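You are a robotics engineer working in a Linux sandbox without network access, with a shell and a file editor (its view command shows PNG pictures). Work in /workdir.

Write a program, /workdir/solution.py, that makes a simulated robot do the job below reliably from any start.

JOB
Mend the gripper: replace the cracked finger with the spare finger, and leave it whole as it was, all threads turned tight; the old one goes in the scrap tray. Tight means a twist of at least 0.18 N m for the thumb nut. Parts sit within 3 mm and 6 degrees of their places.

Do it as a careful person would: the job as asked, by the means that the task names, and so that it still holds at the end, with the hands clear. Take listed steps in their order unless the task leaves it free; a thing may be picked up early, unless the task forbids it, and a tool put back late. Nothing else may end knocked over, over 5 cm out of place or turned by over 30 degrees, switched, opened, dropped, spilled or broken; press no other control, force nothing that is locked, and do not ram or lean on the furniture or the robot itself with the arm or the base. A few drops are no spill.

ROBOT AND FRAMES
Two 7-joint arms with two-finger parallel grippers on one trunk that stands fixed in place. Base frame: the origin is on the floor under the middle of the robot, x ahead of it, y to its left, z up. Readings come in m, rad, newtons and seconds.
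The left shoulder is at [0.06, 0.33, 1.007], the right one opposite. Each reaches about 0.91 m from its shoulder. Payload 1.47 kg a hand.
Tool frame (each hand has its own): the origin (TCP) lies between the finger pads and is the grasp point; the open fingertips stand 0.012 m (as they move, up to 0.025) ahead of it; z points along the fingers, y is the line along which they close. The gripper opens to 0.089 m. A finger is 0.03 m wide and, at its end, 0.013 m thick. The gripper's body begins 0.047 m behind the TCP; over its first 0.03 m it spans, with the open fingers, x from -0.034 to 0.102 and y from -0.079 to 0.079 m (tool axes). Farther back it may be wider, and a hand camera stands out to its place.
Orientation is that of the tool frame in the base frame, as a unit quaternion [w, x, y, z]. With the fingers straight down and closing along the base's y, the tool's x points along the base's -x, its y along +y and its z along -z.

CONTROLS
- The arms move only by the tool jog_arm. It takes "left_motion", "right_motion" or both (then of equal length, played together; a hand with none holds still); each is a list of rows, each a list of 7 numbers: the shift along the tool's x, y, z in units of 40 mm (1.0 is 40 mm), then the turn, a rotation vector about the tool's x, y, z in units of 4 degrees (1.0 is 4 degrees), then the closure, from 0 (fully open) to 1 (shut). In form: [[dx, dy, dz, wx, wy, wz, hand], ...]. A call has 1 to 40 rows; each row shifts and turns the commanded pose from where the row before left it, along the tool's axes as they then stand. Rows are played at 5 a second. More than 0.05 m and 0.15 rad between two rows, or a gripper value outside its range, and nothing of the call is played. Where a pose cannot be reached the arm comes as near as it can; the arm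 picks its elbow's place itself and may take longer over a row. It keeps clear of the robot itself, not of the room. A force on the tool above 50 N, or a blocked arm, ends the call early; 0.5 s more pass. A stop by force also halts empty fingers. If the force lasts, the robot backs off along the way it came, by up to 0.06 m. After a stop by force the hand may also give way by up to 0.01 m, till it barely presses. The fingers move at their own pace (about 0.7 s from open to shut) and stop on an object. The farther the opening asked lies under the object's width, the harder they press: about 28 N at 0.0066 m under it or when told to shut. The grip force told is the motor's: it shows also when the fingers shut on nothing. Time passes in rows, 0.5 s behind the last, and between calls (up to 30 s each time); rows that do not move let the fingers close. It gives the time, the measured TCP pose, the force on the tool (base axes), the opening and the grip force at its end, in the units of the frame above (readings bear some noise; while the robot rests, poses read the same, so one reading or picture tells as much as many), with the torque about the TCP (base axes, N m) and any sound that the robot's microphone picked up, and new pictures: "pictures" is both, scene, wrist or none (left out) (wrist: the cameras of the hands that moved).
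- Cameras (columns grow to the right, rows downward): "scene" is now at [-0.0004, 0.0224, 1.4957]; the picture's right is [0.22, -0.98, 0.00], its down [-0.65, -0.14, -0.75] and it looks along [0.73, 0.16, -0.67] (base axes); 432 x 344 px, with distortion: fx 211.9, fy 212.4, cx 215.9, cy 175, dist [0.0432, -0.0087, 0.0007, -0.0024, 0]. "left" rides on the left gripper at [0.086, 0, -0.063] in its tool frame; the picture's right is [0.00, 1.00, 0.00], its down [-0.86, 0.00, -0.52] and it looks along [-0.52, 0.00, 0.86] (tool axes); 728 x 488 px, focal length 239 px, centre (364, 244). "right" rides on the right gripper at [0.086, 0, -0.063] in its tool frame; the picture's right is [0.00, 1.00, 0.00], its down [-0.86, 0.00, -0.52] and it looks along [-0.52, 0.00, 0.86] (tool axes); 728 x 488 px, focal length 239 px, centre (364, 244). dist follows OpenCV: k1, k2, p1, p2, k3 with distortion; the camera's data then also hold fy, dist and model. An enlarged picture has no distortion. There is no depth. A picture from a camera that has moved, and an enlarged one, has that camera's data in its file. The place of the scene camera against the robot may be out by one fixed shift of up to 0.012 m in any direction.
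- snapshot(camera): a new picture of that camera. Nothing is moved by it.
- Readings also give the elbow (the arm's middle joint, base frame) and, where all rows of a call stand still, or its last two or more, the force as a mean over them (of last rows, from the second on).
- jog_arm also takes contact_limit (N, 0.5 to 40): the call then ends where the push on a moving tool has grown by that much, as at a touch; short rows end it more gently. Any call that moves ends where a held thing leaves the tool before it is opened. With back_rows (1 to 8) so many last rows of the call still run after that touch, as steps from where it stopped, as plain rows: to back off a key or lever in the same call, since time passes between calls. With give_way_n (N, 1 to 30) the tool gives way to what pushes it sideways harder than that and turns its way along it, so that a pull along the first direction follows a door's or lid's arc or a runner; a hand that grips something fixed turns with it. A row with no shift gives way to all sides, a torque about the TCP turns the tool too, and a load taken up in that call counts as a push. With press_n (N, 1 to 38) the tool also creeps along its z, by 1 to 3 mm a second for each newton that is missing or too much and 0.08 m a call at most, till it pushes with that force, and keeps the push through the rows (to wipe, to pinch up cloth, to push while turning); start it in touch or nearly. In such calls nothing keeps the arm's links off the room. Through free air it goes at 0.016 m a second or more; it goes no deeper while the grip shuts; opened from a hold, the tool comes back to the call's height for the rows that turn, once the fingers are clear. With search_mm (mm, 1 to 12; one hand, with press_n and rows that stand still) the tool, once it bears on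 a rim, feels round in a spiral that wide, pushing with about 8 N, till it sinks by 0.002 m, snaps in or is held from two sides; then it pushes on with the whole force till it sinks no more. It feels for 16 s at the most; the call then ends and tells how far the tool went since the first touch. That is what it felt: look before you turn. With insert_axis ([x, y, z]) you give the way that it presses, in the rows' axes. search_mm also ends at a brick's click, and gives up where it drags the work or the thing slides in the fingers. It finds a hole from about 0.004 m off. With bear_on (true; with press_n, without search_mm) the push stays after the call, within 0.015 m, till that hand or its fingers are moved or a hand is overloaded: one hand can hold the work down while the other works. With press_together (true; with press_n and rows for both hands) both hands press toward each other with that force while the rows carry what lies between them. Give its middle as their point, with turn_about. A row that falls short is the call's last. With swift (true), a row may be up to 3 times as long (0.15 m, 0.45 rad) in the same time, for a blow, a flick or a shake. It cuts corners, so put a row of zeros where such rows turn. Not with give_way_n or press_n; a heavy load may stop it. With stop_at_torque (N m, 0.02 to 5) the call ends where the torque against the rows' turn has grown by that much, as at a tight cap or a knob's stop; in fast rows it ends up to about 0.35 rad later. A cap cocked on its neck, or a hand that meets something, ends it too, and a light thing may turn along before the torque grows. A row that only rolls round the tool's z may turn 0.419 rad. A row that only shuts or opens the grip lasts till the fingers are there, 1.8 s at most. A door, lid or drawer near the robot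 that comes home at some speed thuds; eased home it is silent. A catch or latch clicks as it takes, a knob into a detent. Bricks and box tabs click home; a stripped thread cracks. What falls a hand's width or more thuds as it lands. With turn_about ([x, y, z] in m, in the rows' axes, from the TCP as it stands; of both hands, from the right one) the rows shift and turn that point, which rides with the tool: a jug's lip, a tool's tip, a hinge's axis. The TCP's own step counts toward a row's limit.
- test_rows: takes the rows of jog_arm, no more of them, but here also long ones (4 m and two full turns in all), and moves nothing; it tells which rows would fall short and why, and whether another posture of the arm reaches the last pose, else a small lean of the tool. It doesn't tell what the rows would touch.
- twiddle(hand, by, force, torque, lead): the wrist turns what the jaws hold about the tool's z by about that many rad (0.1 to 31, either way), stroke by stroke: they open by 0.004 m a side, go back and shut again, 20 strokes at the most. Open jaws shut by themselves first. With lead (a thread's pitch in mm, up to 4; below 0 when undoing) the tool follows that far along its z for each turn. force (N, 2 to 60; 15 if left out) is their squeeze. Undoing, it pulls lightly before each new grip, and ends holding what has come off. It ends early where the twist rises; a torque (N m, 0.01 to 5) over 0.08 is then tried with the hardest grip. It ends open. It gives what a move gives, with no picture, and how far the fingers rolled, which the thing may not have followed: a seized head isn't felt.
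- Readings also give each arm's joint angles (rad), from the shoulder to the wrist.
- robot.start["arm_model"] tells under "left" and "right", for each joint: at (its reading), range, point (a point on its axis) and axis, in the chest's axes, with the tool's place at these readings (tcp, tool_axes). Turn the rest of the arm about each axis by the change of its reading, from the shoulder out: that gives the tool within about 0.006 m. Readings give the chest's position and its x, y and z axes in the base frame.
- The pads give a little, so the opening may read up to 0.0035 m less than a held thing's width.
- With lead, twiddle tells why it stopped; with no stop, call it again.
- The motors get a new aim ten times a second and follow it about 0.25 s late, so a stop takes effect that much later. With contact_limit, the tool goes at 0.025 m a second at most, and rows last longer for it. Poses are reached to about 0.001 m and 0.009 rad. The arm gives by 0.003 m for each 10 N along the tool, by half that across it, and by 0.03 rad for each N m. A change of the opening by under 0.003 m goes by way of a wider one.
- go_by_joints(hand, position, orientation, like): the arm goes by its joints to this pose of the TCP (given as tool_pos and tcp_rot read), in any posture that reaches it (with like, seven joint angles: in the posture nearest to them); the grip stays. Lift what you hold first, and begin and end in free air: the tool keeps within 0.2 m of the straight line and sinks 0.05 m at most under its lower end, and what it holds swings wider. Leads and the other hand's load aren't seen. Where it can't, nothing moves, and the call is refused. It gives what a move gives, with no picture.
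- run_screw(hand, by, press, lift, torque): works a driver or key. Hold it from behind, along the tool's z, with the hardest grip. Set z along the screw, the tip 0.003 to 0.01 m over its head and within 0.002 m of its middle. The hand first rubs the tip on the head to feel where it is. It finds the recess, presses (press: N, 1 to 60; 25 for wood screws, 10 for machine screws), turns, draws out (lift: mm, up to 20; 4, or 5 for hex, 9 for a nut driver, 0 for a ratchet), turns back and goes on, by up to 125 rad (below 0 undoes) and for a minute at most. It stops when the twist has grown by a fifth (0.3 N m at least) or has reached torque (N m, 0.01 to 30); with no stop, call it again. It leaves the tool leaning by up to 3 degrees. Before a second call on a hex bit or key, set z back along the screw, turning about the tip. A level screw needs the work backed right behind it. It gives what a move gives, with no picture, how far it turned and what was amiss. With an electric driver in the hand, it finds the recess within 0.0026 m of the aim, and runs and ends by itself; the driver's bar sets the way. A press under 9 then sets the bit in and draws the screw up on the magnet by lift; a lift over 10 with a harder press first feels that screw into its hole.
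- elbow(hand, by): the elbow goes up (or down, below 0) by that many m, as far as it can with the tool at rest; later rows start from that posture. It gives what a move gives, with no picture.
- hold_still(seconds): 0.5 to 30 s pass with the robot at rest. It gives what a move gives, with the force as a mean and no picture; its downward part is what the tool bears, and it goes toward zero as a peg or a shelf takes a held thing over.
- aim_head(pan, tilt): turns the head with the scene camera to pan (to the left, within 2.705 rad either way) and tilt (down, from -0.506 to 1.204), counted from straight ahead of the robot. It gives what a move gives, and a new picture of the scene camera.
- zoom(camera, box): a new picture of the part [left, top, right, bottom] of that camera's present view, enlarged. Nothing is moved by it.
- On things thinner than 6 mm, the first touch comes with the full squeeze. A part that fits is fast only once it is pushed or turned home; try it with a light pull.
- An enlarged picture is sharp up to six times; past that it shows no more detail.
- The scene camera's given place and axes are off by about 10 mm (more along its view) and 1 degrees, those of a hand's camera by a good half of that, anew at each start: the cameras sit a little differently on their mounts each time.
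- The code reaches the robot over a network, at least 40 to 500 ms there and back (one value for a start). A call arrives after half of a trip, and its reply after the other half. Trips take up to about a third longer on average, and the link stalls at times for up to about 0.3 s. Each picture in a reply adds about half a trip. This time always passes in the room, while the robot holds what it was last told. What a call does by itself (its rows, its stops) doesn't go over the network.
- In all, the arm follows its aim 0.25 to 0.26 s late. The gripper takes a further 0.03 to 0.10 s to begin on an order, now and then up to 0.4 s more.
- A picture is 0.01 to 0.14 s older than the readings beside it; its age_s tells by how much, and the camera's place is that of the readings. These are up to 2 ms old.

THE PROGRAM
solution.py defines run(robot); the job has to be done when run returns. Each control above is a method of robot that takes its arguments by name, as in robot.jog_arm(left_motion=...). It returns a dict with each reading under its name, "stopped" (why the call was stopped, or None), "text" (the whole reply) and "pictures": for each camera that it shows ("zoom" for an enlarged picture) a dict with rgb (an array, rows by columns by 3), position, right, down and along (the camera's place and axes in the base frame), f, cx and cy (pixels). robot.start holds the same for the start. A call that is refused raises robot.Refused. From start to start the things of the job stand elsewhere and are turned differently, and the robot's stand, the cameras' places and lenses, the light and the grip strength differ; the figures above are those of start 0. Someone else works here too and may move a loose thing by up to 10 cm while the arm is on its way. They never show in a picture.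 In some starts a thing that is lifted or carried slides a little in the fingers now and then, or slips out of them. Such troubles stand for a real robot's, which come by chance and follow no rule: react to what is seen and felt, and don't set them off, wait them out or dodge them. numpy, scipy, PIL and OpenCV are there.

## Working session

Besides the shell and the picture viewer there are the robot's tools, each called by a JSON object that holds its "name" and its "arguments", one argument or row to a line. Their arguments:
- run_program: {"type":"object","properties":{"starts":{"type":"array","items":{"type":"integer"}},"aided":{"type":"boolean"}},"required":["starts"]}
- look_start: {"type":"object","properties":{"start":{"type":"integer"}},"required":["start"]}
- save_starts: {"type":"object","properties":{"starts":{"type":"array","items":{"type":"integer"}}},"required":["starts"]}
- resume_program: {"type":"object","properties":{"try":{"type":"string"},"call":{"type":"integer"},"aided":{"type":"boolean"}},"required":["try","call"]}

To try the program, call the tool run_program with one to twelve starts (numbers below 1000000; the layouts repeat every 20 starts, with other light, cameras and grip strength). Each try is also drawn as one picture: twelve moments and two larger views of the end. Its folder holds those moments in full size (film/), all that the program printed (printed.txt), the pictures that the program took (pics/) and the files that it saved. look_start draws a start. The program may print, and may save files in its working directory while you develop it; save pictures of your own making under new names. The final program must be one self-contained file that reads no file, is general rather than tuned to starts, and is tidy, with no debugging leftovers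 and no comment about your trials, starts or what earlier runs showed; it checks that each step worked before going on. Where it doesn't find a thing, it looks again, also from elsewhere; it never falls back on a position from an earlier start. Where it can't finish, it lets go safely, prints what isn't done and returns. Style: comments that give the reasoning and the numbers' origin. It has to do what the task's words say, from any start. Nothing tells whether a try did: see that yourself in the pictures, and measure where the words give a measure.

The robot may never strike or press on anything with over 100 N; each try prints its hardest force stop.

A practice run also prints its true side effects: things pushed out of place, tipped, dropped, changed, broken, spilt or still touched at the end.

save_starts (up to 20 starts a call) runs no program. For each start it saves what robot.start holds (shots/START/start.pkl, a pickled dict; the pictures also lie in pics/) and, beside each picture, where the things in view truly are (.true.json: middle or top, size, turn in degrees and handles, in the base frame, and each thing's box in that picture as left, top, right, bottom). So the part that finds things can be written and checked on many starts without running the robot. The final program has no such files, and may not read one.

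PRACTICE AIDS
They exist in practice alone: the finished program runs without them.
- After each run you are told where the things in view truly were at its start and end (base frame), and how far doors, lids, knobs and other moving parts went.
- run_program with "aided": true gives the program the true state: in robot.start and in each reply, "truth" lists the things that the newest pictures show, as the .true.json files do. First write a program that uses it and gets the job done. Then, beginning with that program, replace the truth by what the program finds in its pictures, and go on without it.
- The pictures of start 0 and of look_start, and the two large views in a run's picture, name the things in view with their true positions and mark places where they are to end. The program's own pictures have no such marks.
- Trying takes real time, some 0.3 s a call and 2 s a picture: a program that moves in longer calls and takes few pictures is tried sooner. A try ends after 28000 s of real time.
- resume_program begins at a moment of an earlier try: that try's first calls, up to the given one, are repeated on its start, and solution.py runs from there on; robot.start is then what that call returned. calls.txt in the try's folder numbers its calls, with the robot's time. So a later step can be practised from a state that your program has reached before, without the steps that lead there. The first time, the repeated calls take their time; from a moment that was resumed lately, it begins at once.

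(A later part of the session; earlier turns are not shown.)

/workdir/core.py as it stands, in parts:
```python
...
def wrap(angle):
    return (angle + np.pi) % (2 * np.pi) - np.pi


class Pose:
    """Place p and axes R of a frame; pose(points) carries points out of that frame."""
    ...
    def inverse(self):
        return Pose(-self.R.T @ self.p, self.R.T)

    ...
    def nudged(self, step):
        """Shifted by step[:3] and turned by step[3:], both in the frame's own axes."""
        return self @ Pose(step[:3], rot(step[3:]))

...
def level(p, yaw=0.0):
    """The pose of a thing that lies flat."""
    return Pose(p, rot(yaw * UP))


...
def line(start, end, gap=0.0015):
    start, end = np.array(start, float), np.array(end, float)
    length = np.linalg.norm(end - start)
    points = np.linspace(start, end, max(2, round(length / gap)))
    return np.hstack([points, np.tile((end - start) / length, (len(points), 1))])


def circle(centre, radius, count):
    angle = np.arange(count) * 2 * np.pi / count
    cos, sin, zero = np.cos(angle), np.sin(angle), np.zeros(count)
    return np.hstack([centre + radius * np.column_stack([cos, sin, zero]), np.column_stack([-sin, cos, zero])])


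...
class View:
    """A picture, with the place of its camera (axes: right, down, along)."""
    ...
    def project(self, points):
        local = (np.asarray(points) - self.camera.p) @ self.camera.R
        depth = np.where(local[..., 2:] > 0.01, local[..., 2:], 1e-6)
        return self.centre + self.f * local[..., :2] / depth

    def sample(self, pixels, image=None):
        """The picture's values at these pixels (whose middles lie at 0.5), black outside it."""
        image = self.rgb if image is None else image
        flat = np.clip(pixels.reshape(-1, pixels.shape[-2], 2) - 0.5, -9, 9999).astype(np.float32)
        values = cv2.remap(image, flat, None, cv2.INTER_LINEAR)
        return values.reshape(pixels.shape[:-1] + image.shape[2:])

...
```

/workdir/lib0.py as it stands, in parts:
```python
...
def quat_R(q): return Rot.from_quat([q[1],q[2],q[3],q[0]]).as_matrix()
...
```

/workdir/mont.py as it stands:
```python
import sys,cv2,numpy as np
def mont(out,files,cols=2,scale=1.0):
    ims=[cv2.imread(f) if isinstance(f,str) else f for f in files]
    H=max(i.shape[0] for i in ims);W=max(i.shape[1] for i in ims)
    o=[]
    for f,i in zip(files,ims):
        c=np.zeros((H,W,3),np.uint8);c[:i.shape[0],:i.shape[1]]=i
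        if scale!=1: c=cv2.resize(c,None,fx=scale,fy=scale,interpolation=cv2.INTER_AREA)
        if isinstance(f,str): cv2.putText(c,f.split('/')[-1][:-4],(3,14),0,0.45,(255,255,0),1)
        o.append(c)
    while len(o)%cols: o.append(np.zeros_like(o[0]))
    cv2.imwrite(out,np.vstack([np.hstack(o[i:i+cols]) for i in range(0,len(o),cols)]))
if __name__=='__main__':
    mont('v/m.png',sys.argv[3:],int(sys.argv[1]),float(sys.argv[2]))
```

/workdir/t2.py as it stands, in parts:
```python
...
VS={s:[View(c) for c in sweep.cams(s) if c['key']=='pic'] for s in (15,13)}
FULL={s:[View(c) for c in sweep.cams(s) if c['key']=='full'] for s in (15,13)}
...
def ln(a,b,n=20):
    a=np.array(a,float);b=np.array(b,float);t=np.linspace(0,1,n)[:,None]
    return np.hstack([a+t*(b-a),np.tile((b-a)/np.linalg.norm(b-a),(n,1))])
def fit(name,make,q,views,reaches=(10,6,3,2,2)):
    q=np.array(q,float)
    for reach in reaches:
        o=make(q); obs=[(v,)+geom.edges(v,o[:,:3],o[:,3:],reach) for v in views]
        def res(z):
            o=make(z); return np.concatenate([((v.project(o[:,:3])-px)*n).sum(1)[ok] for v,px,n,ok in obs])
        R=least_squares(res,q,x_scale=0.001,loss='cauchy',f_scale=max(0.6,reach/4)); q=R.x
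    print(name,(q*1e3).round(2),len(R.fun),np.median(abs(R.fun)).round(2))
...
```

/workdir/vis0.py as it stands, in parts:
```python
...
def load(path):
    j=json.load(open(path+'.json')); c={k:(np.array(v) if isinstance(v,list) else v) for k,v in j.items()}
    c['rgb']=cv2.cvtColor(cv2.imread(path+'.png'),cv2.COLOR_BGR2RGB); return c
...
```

```bash
cd /workdir && cat > t3.py <<'E'
from t2 import *
for s in (15,13):
  for sg in(-1,1):
    obs=[]
    for v in VS[s]:
        c=v.project(np.array([0.076,sg*0.045,0.075]))
        m=((v.rgb[...,2]-v.rgb[...,0])>45).astype(np.uint8)
        n,lab,st,ce=cv2.connectedComponentsWithStats(m)
        for i in range(1,n):
            if st[i,4]>200 and np.linalg.norm(ce[i]-c)<40 and st[i,0]>1 and st[i,1]>1 and st[i,0]+st[i,2]<726 and st[i,1]+st[i,3]<486: obs.append((v,st[i,:2]+st[i,2:4]/2))
    R=least_squares(lambda q:np.concatenate([v.project(q)-c for v,c in obs]),[0.076,sg*0.045,0.075],x_scale=0.001,loss='soft_l1')
    print(len(obs),(R.x*1e3).round(2),abs(R.fun).mean())
    fit('fitting',lambda q:circle(q[:3],q[3],30),[*R.x[:2],R.x[2]+0.001,0.0047],VS[s],(3,2,2))
    fit('fitting in',lambda q:circle(q[:3],q[3],30),[*R.x[:2],R.x[2]+0.001,0.002],VS[s],(3,2,2))
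    fit('dowelhole out',lambda q:circle(q[:3],q[3],30),[-0.025,sg*0.036,0.060,0.0037],VS[s],(1,1))
    fit('dowelhole in',lambda q:circle(q[:3],q[3],30),[-0.025,sg*0.036,0.059,0.0027],VS[s],(1,1))
    for sg2 in (-1,1):
        fit('pad',lambda q:np.vstack([ln((-0.056,q[0],q[1]),(-0.08,q[0],q[1]))]),[sg*0.036+sg2*0.013,0.059],VS[s]+FULL[s],(3,2,2))
  fit('bodyback',lambda q:np.vstack([ln((q[0],-0.04,0.056),(q[0],0.04,0.056))]),[0.087],VS[s],(6,3,2))
  fit('screwback',lambda q:circle(q[:3],q[3],30),[0.118,-0.073,0.010,0.005],VS[s],(8,4,2,2))
ims=[]
from mont import mont
for v in VS[15][:12:2]:
    for P in([0.076,-0.045,0.072],[-0.025,0.036,0.06],[-0.025,-0.036,0.06],[0,-0.073,0.01]):
        c=v.project(np.array(P)); im=cv2.getRectSubPix(v.rgb.astype(np.uint8),(70,70),tuple(c-0.5)); ims.append(cv2.resize(im,None,fx=3,fy=3,interpolation=cv2.INTER_CUBIC)[...,::-1].copy())
mont('v/m.png',ims,8)
E
python3 t3.py
```

```text
9 [ 72.96 -45.03  70.1 ] 0.33402047451564854
fitting [ 72.89 -44.98  70.6    5.  ] 256 0.26
fitting in [ 72.97 -44.96  70.72   1.98] 276 0.33
dowelhole out [-24.91 -35.98  59.81   3.53] 166 0.56
dowelhole in [-25.06 -36.05  59.13   2.78] 188 0.49
pad [-48.88  59.44] 110 0.34
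pad [-22.99  58.75] 217 0.28
9 [73.09 45.28 70.05] 0.33596634595098684
fitting [73.05 45.09 70.46  4.99] 272 0.35
fitting in [72.96 45.11 70.74  1.98] 325 0.31
dowelhole out [-24.59  36.17  59.9    3.56] 220 0.42
dowelhole in [-24.9   35.86  59.22   2.74] 210 0.62
pad [23.34 59.03] 238 0.33
pad [48.83 59.21] 241 0.19
bodyback [86.27] 189 0.78
screwback [119.74 -71.67  10.16   4.55] 26 0.68
9 [ 72.96 -45.07  70.31] 0.23509096970547538
fitting [ 73.   -45.01  70.63   5.02] 301 0.36
fitting in [ 72.72 -44.81  71.11   1.9 ] 311 0.43
dowelhole out [-24.6  -36.26  59.73   3.51] 218 0.42
dowelhole in [-24.89 -35.8   59.45   2.76] 209 0.56
pad [-48.67  59.33] 284 0.16
pad [-23.38  59.1 ] 251 0.32
7 [73.07 45.11 70.22] 0.339928589670463
fitting [72.95 45.05 70.7   5.03] 228 0.35
fitting in [72.66 45.01 71.08  1.89] 250 0.36
dowelhole out [-25.    35.96  59.57   3.6 ] 143 0.52
dowelhole in [-25.03  36.01  59.48   2.79] 201 0.5
pad [23.17 59.2 ] 231 0.23
pad [49.17 52.21] 149 0.3
bodyback [86.42] 182 0.72
screwback [112.35 -69.38  18.13   4.25] 81 0.92
```

View /workdir/v/m.png

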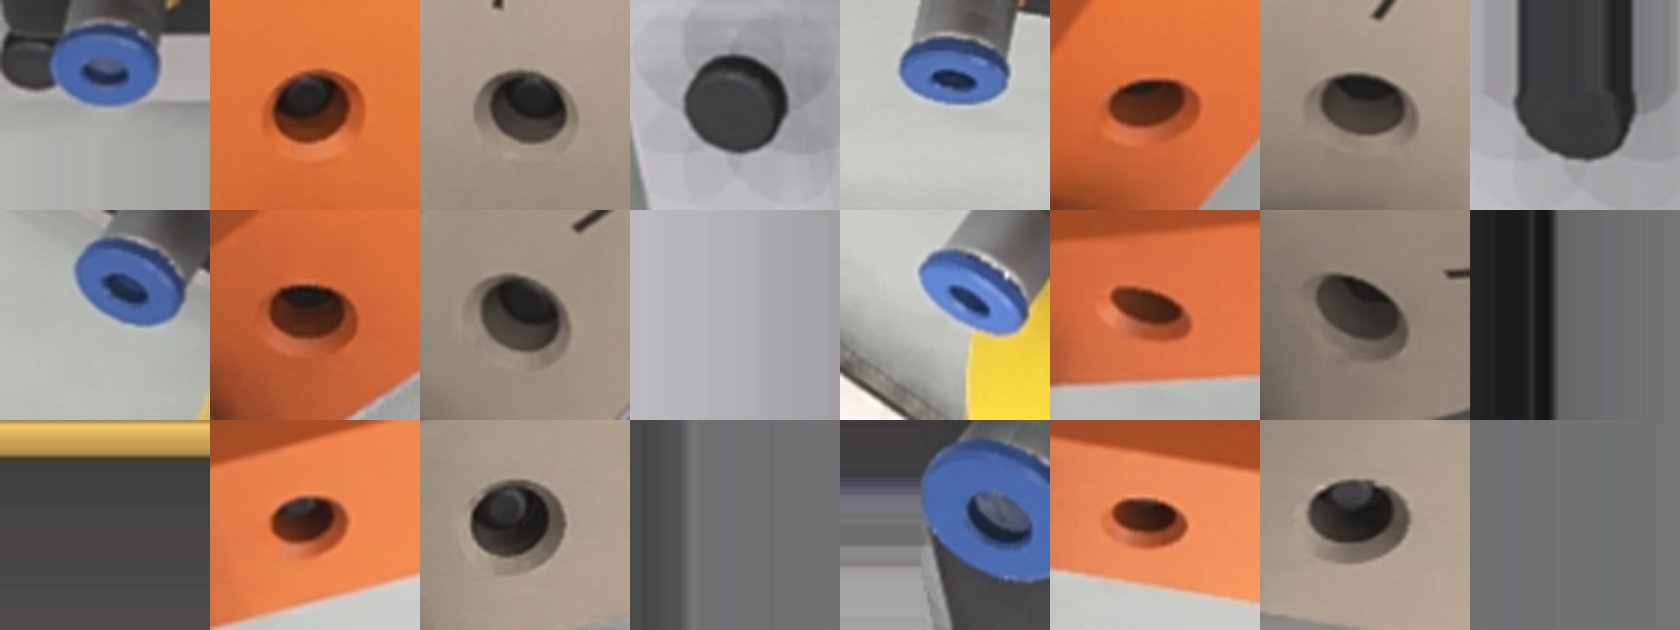

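```bash
cd /workdir && cat > t4.py <<'E'
from core import *
import pickle,json,glob
from lib0 import quat_R
np.set_printoptions(precision=2,suppress=True,linewidth=200)
def truth(s):
    T={}
    for f in sorted(glob.glob(f'shots/{s}/pics/*.true.json')):
        for t in json.load(open(f))['things']:
            if 'centre' in t: T.setdefault(t['name'],{})[tuple(t['centre'])]=t
    return {k:list(v.values()) for k,v in T.items()}
def frames(s):
    T=truth(s); n=T['thumb nut']; yaw=np.radians(n[0]['yaw']+90)
    F=level([*np.mean([t['centre'] for t in n],0)[:2],0.74],yaw)
    sp=T['spare finger'][0]; S=level([*sp['centre'][:2],0.74],np.radians(sp['yaw']+90)).nudged([0.0365,0,0,0,0,0])
    tr=T['scrap tray'][0]; Y=level([*tr['centre'][:2],0.74],np.radians(tr['yaw']+90))
    return F,S,Y
if __name__=='__main__':
  for s in range(20):
    st=pickle.load(open(f'shots/{s}/start.pkl','rb')); F,S,Y=frames(s)
    o=f'{s:2d} '
    for side,sg in(('left',1),('right',-1)):
        sh=np.array([0.06,sg*0.33,0]); d=lambda p:np.hypot(*(p-sh)[:2]); az=lambda p:np.arctan2(*(p-sh)[1::-1])
        p=np.array(st[side+'_tool_pos']); R=quat_R(st[side+'_tcp_rot'])
        o+=f"| {side[0]} {p} {np.array(st[side+'_joint angles'])} phi {wrap(Pose(p,R).yaw-az(p)):.2f} stud {d(F([0,-.036,0])):.2f} sp {d(S([-.029,0,0])):.2f} ph {wrap(S.yaw-az(S([-.029,0,0]))):.1f} tr {d(Y.p):.2f} "
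    print(o); print('      spareF',F.inverse()(S([-.0365,0,0]))[:2].round(3),round(np.degrees(wrap(S.yaw-F.yaw))),'trayF',F.inverse()(Y.p)[:2],round(np.degrees(wrap(Y.yaw-F.yaw))),st['head pan, tilt'] if 'head pan, tilt' in st else [k for k in st])
E
python3 t4.py
```

```text
 0 | l [0.43 0.32 1.02] [ 1.12 -0.64 -0.85  2.24 -0.47  1.37 -2.67] phi -3.10 stud 0.65 sp 0.65 ph -0.6 tr 0.60 | r [ 0.38 -0.08  1.1 ] [ 0.74 -0.23 -0.07  1.92 -0.02  1.46 -2.47] phi 2.48 stud 0.72 sp 0.53 ph -1.8 tr 0.90 
      spareF [-0.12 -0.2 ] -79 trayF [0.   0.24] 0 [0.216, 0.728]
 1 | l [0.39 0.25 1.05] [ 1.41 -0.84 -0.8   2.22 -0.56  1.58 -2.34] phi -2.91 stud 0.65 sp 0.77 ph -3.1 tr 0.60 | r [ 0.38 -0.08  1.11] [ 0.76 -0.23 -0.09  1.88 -0.02  1.49 -2.47] phi 2.48 stud 0.72 sp 0.65 ph 2.3 tr 0.90 
      spareF [ 0.02 -0.23] 147 trayF [0.   0.24] 0 [0.082, 0.819]
 2 | l [0.42 0.2  1.05] [ 0.67 -0.34 -0.27  2.13 -0.09  1.35 -2.7 ] phi -2.79 stud 0.70 sp 0.76 ph -2.1 tr 0.61 | r [ 0.42 -0.19  1.02] [ 1.41 -0.51 -0.86  2.17 -0.39  1.34 -2.42] phi 2.78 stud 0.67 sp 0.55 ph -3.1 tr 0.83 
      spareF [-0.05 -0.21] -165 trayF [0.   0.24] 0 [0.115, 0.836]
 3 | l [0.38 0.11 1.09] [ 0.91 -0.34 -0.25  2.03 -0.08  1.44 -2.46] phi -2.54 stud 0.74 sp 0.83 ph 1.0 tr 0.62 | r [ 0.4  -0.23  1.09] [ 1.36 -0.63 -0.76  2.07 -0.42  1.55 -2.43] phi 2.85 stud 0.71 sp 0.63 ph 0.1 tr 0.74 
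      spareF [-0.04 -0.23] 17 trayF [-0.06  0.12] -109 [-0.197, 0.63]Traceback (most recent call last):
  File "/workdir/t4.py", line 19, in <module>
    st=pickle.load(open(f'shots/{s}/start.pkl','rb')); F,S,Y=frames(s)
                                                             ~~~~~~^^^
  File "/workdir/t4.py", line 15, in frames
    tr=T['scrap tray'][0]; Y=level([*tr['centre'][:2],0.74],np.radians(tr['yaw']+90))
       ~^^^^^^^^^^^^^^
KeyError: 'scrap tray'
```

```bash
cd /workdir && sed -i "s/tr=T\['scrap tray'\]\[0\];/tr=T.get('scrap tray',[dict(centre=F([0.003,0.24,0]),yaw=np.degrees(F.yaw)-90)])[0];/; s/sp=T\['spare finger'\]\[0\];/sp=T.get('spare finger',[dict(centre=[0,0],yaw=0)])[0];/" t4.py && python3 t4.py | tail -32; python3 -c "
import pickle
L=pickle.load(open('runs/010_start5/log.pkl','rb'))
print(L['model']); 
for e in L['log']: print(e['r']['left_joint angles'])
st=pickle.load(open('shots/0/start.pkl','rb'));print(list(st), [k for k in st['pictures']['scene']])"
```

```text
 4 | l [0.36 0.14 1.09] [ 1.07 -0.45 -0.4   2.08 -0.17  1.49 -2.42] phi -2.59 stud 0.74 sp 0.79 ph -1.9 tr 0.66 | r [ 0.41 -0.21  1.06] [ 1.39 -0.58 -0.8   2.1  -0.41  1.48 -2.42] phi 2.81 stud 0.71 sp 0.60 ph -2.8 tr 0.86 
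      spareF [-0.06 -0.2 ] -149 trayF [0.   0.24] 0 [0.091, 0.796]
 5 | l [0.42 0.48 1.04] [-0.78 -0.31  0.33  2.13  0.1   1.31  2.65] phi 2.74 stud 0.44 sp 0.59 ph -1.0 tr 0.33 | r [0.39 0.03 1.09] [ 0.74  0.03  0.08  1.67 -0.    1.45 -2.32] phi 2.32 stud 0.88 sp 0.91 ph -1.8 tr 0.79 
      spareF [ 0.06 -0.19] -99 trayF [-0.11  0.01] 91 [0.588, 0.888]
 6 | l [0.3  0.47 1.08] [-0.97 -0.72  0.3   2.29  0.2   1.55  2.4 ] phi 2.64 stud 0.47 sp 0.52 ph -1.7 tr 0.37 | r [0.46 0.03 1.08] [ 0.61  0.21  0.14  1.47 -0.03  1.46 -2.4 ] phi 2.42 stud 0.87 sp 0.75 ph -2.7 tr 0.78 
      spareF [-0.09 -0.2 ] -153 trayF [-0.1  0. ] -109 [0.403, 0.899]
 7 | l [0.44 0.14 1.03] [ 0.71 -0.18 -0.23  2.04 -0.04  1.28 -2.64] phi -2.68 stud 0.70 sp 0.75 ph -0.4 tr 0.56 | r [ 0.42 -0.2   1.03] [ 1.4  -0.54 -0.84  2.17 -0.41  1.37 -2.42] phi 2.79 stud 0.67 sp 0.58 ph -1.5 tr 0.67 
      spareF [-0.04 -0.16] -67 trayF [-0.09  0.1 ] 79 [0.093, 0.846]
 8 | l [0.36 0.15 1.1 ] [ 0.97 -0.46 -0.33  2.06 -0.14  1.52 -2.46] phi -2.61 stud 0.70 sp 0.85 ph -1.8 tr 0.61 | r [ 0.44 -0.13  1.05] [ 1.   -0.19 -0.48  1.98 -0.09  1.33 -2.59] phi 2.67 stud 0.67 sp 0.69 ph -2.6 tr 0.83 
      spareF [ 0.08 -0.19] -140 trayF [0.   0.24] 0 [-0.021, 0.805]
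 9 | l [0.42 0.19 1.08] [ 0.67 -0.31 -0.25  2.02 -0.07  1.42 -2.69] phi -2.77 stud 0.70 sp 0.84 ph -1.8 tr 0.61 | r [ 0.43 -0.18  1.05] [ 1.46 -0.47 -0.86  2.07 -0.36  1.41 -2.42] phi 2.75 stud 0.67 sp 0.66 ph -2.7 tr 0.83 
      spareF [ 0.06 -0.2 ] -145 trayF [0.   0.24] 0 [-0.007, 0.806]
10 | l [0.36 0.16 1.11] [ 1.06 -0.48 -0.39  2.04 -0.18  1.55 -2.43] phi -2.61 stud 0.70 sp 0.80 ph 0.9 tr 0.61 | r [ 0.36 -0.16  1.11] [ 1.08 -0.48 -0.41  2.04 -0.18  1.55 -2.42] phi 2.62 stud 0.67 sp 0.55 ph -0.0 tr 0.83 
      spareF [-0.06 -0.26] 7 trayF [0.   0.24] 0 [0.054, 0.831]
11 | l [0.42 0.19 1.07] [ 0.67 -0.33 -0.26  2.08 -0.09  1.39 -2.7 ] phi -2.78 stud 0.74 sp 0.69 ph 0.4 tr 0.66 | r [ 0.42 -0.2   1.03] [ 1.4  -0.55 -0.84  2.16 -0.4   1.38 -2.42] phi 2.79 stud 0.71 sp 0.57 ph -0.7 tr 0.86 
      spareF [-0.12 -0.11] -17 trayF [0.   0.24] 0 [-0.138, 0.686]
12 | l [0.35 0.17 1.11] [ 1.07 -0.53 -0.4   2.08 -0.2   1.55 -2.42] phi -2.64 stud 0.68 sp 0.68 ph 1.5 tr 0.60 | r [ 0.36 -0.15  1.08] [ 1.03 -0.46 -0.38  2.11 -0.17  1.47 -2.44] phi 2.60 stud 0.69 sp 0.56 ph 0.4 tr 0.86 
      spareF [-0.08 -0.17] 48 trayF [0.   0.24] 0 [0.218, 0.873]
13 | l [0.38 0.1  1.1 ] [ 0.88 -0.28 -0.21  1.95 -0.06  1.47 -2.46] phi -2.51 stud 0.76 sp 0.60 ph 2.4 tr 0.63 | r [ 0.35 -0.17  1.11] [ 1.07 -0.54 -0.41  2.09 -0.21  1.55 -2.42] phi 2.64 stud 0.63 sp 0.59 ph 1.2 tr 0.76 
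      spareF [-0.1   0.08] 104 trayF [0.   0.24] 0 [0.017, 0.826]
14 | l [0.43 0.18 1.02] [ 0.68 -0.28 -0.26  2.18 -0.07  1.23 -2.68] phi -2.74 stud 0.70 sp 0.83 ph -2.2 tr 0.61 | r [ 0.36 -0.15  1.1 ] [ 1.01 -0.46 -0.36  2.08 -0.16  1.49 -2.44] phi 2.60 stud 0.67 sp 0.65 ph -3.1 tr 0.83 
      spareF [ 0.04 -0.21] -166 trayF [0.   0.24] 0 [0.028, 0.812]
15 | l [0.46 0.27 1.03] [ 1.45 -0.58 -1.04  2.1  -0.5   1.39 -2.55] phi -2.98 stud 0.65 sp 0.74 ph -2.7 tr 0.55 | r [ 0.43 -0.17  1.07] [ 1.46 -0.45 -0.85  2.   -0.34  1.46 -2.44] phi 2.74 stud 0.72 sp 0.58 ph 2.6 tr 0.62 
      spareF [-0.04 -0.26] 166 trayF [-0.12 -0.04] -89 [-0.019, 0.845]
16 | l [ 0.39 -0.02  1.11] [ 0.72  0.01  0.09  1.61 -0.    1.52 -2.33] phi -2.33 stud 0.90 sp 0.79 ph -1.1 tr 0.85 | r [ 0.36 -0.53  1.09] [-0.94 -0.42  0.27  2.09  0.11  1.46  2.44] phi -2.55 stud 0.41 sp 0.36 ph -2.0 tr 0.58 
      spareF [-0.1   0.04] -78 trayF [0.   0.24] 0 [-0.532, 0.855]
17 | l [0.41 0.21 1.09] [ 1.07 -0.44 -0.58  2.02 -0.24  1.49 -2.58] phi -2.81 stud 0.70 sp 0.77 ph -0.1 tr 0.61 | r [ 0.56 -0.3   1.02] [ 1.95 -0.65 -1.51  1.75 -0.65  1.47 -2.61] phi 3.08 stud 0.67 sp 0.51 ph -1.1 tr 0.83 
      spareF [-0.1  -0.24] -57 trayF [0.   0.24] 0 [0.119, 0.869]
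18 | l [0.43 0.18 1.02] [ 0.68 -0.29 -0.26  2.18 -0.08  1.24 -2.69] phi -2.76 stud 0.70 sp 0.80 ph -2.6 tr 0.61 | r [ 0.43 -0.17  1.06] [ 1.48 -0.42 -0.88  2.02 -0.33  1.41 -2.44] phi 2.73 stud 0.67 sp 0.62 ph 2.7 tr 0.83 
      spareF [ 0.01 -0.19] 170 trayF [0.   0.24] 0 [0.04, 0.799]
19 | l [0.42 0.2  1.09] [ 0.66 -0.34 -0.25  2.03 -0.08  1.44 -2.71] phi -2.79 stud 0.70 sp 0.81 ph 0.3 tr 0.61 | r [ 0.44 -0.15  1.01] [ 1.45 -0.34 -0.89  2.12 -0.28  1.26 -2.46] phi 2.70 stud 0.67 sp 0.67 ph -0.6 tr 0.83 
      spareF [ 0.04 -0.15] -21 trayF [0.   0.24] 0 [-0.019, 0.611]
{'left': {'at': [-0.77702, -0.31172, 0.32673, 2.13401, 0.1021, 1.30516, 2.64958], 'range': [[-3.05433, 3.05433], [-2.02458, 2.05949], [-3.05433, 3.05433], [-0.05236, 3.15905], [-3.05433, 3.05433], [-1.65806, 3.10669], [-3.05433, 3.05433]], 'point': [[0.06, 0.33, 0.0], [0.06, 0.33, 0.0], [-0.0041, 0.267, 0.2789], [0.0415, 0.2882, 0.2941], [0.3543, 0.4469, 0.2786], [0.3543, 0.4469, 0.2786], [0.4213, 0.4828, 0.1816]], 'axis': [[0.0, 0.0, -1.0], [-0.7012, 0.713, 0.0], [0.2186, 0.215, -0.9518], [-0.4464, 0.8894, 0.0984], [-0.8504, -0.4559, 0.2627], [-0.4725, 0.8814, 0.0], [0.0001, 0.0, 1.0]], 'slides': [False, False, False, False, False, False, False], 'tcp': [0.4213, 0.4828, 0.0318], 'tool_axes': [[-1.0, 0.0, 0.0001], [0.0, 1.0, 0.0], [-0.0001, 0.0, -1.0]]}, 'right': {'at': [0.74211, 0.02827, 0.08221, 1.66522, -0.00244, 1.44827, -2.3171], 'range': [[-3.05433, 3.05433], [-2.02458, 2.05949], [-3.05433, 3.05433], [-0.05236, 3.15905], [-3.05433, 3.05433], [-1.65806, 3.10669], [-3.05433, 3.05433]], 'point': [[0.06, -0.33, 0.0], [0.06, -0.33, 0.0], [0.0661, -0.3244, 0.2929], [0.1017, -0.2859, 0.2914], [0.3391, -0.0295, 0.3265], [0.3391, -0.0295, 0.3265], [0.3907, 0.0263, 0.2295]], 'axis': [[0.0, 0.0, 1.0], [-0.6758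, 0.7371, 0.0], [0.0208, 0.0191, 0.9996], [-0.734, 0.6792, 0.0023], [0.6739, 0.7287, -0.1222], [-0.7342, 0.679, -0.0001], [0.0001, 0.0, -1.0]], 'slides': [False, False, False, False, False, False, False], 'tcp': [0.3907, 0.0263, 0.0797], 'tool_axes': [[-1.0, 0.0, -0.0001], [0.0, 1.0, 0.0], [0.0001, 0.0, -1.0]]}}
[-1.847, -0.857, 1.354, 2.313, 0.895, 1.246, 2.944]
[-2.346, -0.607, 1.59, 2.122, 0.887, 1.494, 2.993]
[-2.011, -2.016, 1.073, 2.44, 1.567, 2.039, 3.061]
[-2.519, -2.016, 0.864, 1.997, 1.58, 2.489, 3.061]
[-2.513, -2.018, 0.867, 2.016, 1.581, 2.487, 3.054]
[-2.498, -1.972, 0.909, 1.998, 1.55, 2.456, 3.056]
[-2.499, -2.014, 0.878, 2.033, 1.573, 2.471, 3.058]
[-2.499, -2.014, 0.878, 2.033, 1.573, 2.471, 3.058]
[-2.503, -2.012, 0.878, 2.023, 1.564, 2.473, 3.054]
[-2.48, -1.953, 0.941, 2.032, 1.545, 2.435, 3.063]
[-2.515, -2.011, 0.887, 2.042, 1.585, 2.489, 3.065]
[-2.571, -2.019, 0.867, 2.037, 1.623, 2.548, 3.06]
[-2.522, -1.97, 0.92, 2.033, 1.573, 2.482, 3.058]
[-2.531, -1.962, 0.923, 2.016, 1.566, 2.489, 3.065]
[-2.55, -1.991, 0.899, 2.021, 1.587, 2.519, 3.063]
[-2.594, -1.984, 0.892, 1.974, 1.59, 2.555, 3.061]
['stopped', 'text', 'time_s', 'left_tool_pos', 'left_tcp_rot', 'left_force', 'left_torque', 'left_width', 'left_grip_force', 'left_joint angles', 'left_elbow', 'right_tool_pos', 'right_tcp_rot', 'right_force', 'right_torque', 'right_width', 'right_grip_force', 'right_joint angles', 'right_elbow', 'chest position', 'chest axes', 'head pan, tilt', 'pictures'] ['position', 'right', 'down', 'along', 'f', 'cx', 'cy', 'fy', 'dist', 'model', 'age_s', 'rgb']
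```

```bash
cd /workdir && cat > t5.py <<'E'
from t4 import *
from mont import mont
ims=[]
for s in range(20):
    st=pickle.load(open(f'shots/{s}/start.pkl','rb')); F,S,Y=frames(s)
    v=View(st['pictures']['scene'])
    X,Yy=np.meshgrid(np.arange(0.45,-0.3,-0.004),np.arange(0.7,-0.7,-0.004),indexing='ij')
    im=v.sample(v.project(F(np.stack([X,Yy,0*X],-1)))).astype(np.uint8)[...,::-1].copy()
    for x in(0.2,0,-0.2): cv2.line(im,(0,int((0.45-x)/0.004)),(350,int((0.45-x)/0.004)),(0,255,255),1)
    for y in(0.2,-0.2): cv2.line(im,(int((0.7-y)/0.004),0),(int((0.7-y)/0.004),200),(0,255,255),1)
    cv2.putText(im,str(s),(3,14),0,0.5,(0,0,255)); ims.append(im)
mont('v/m.png',ims,4,1.25)
E
python3 t5.py
```

```text
(no output)
```

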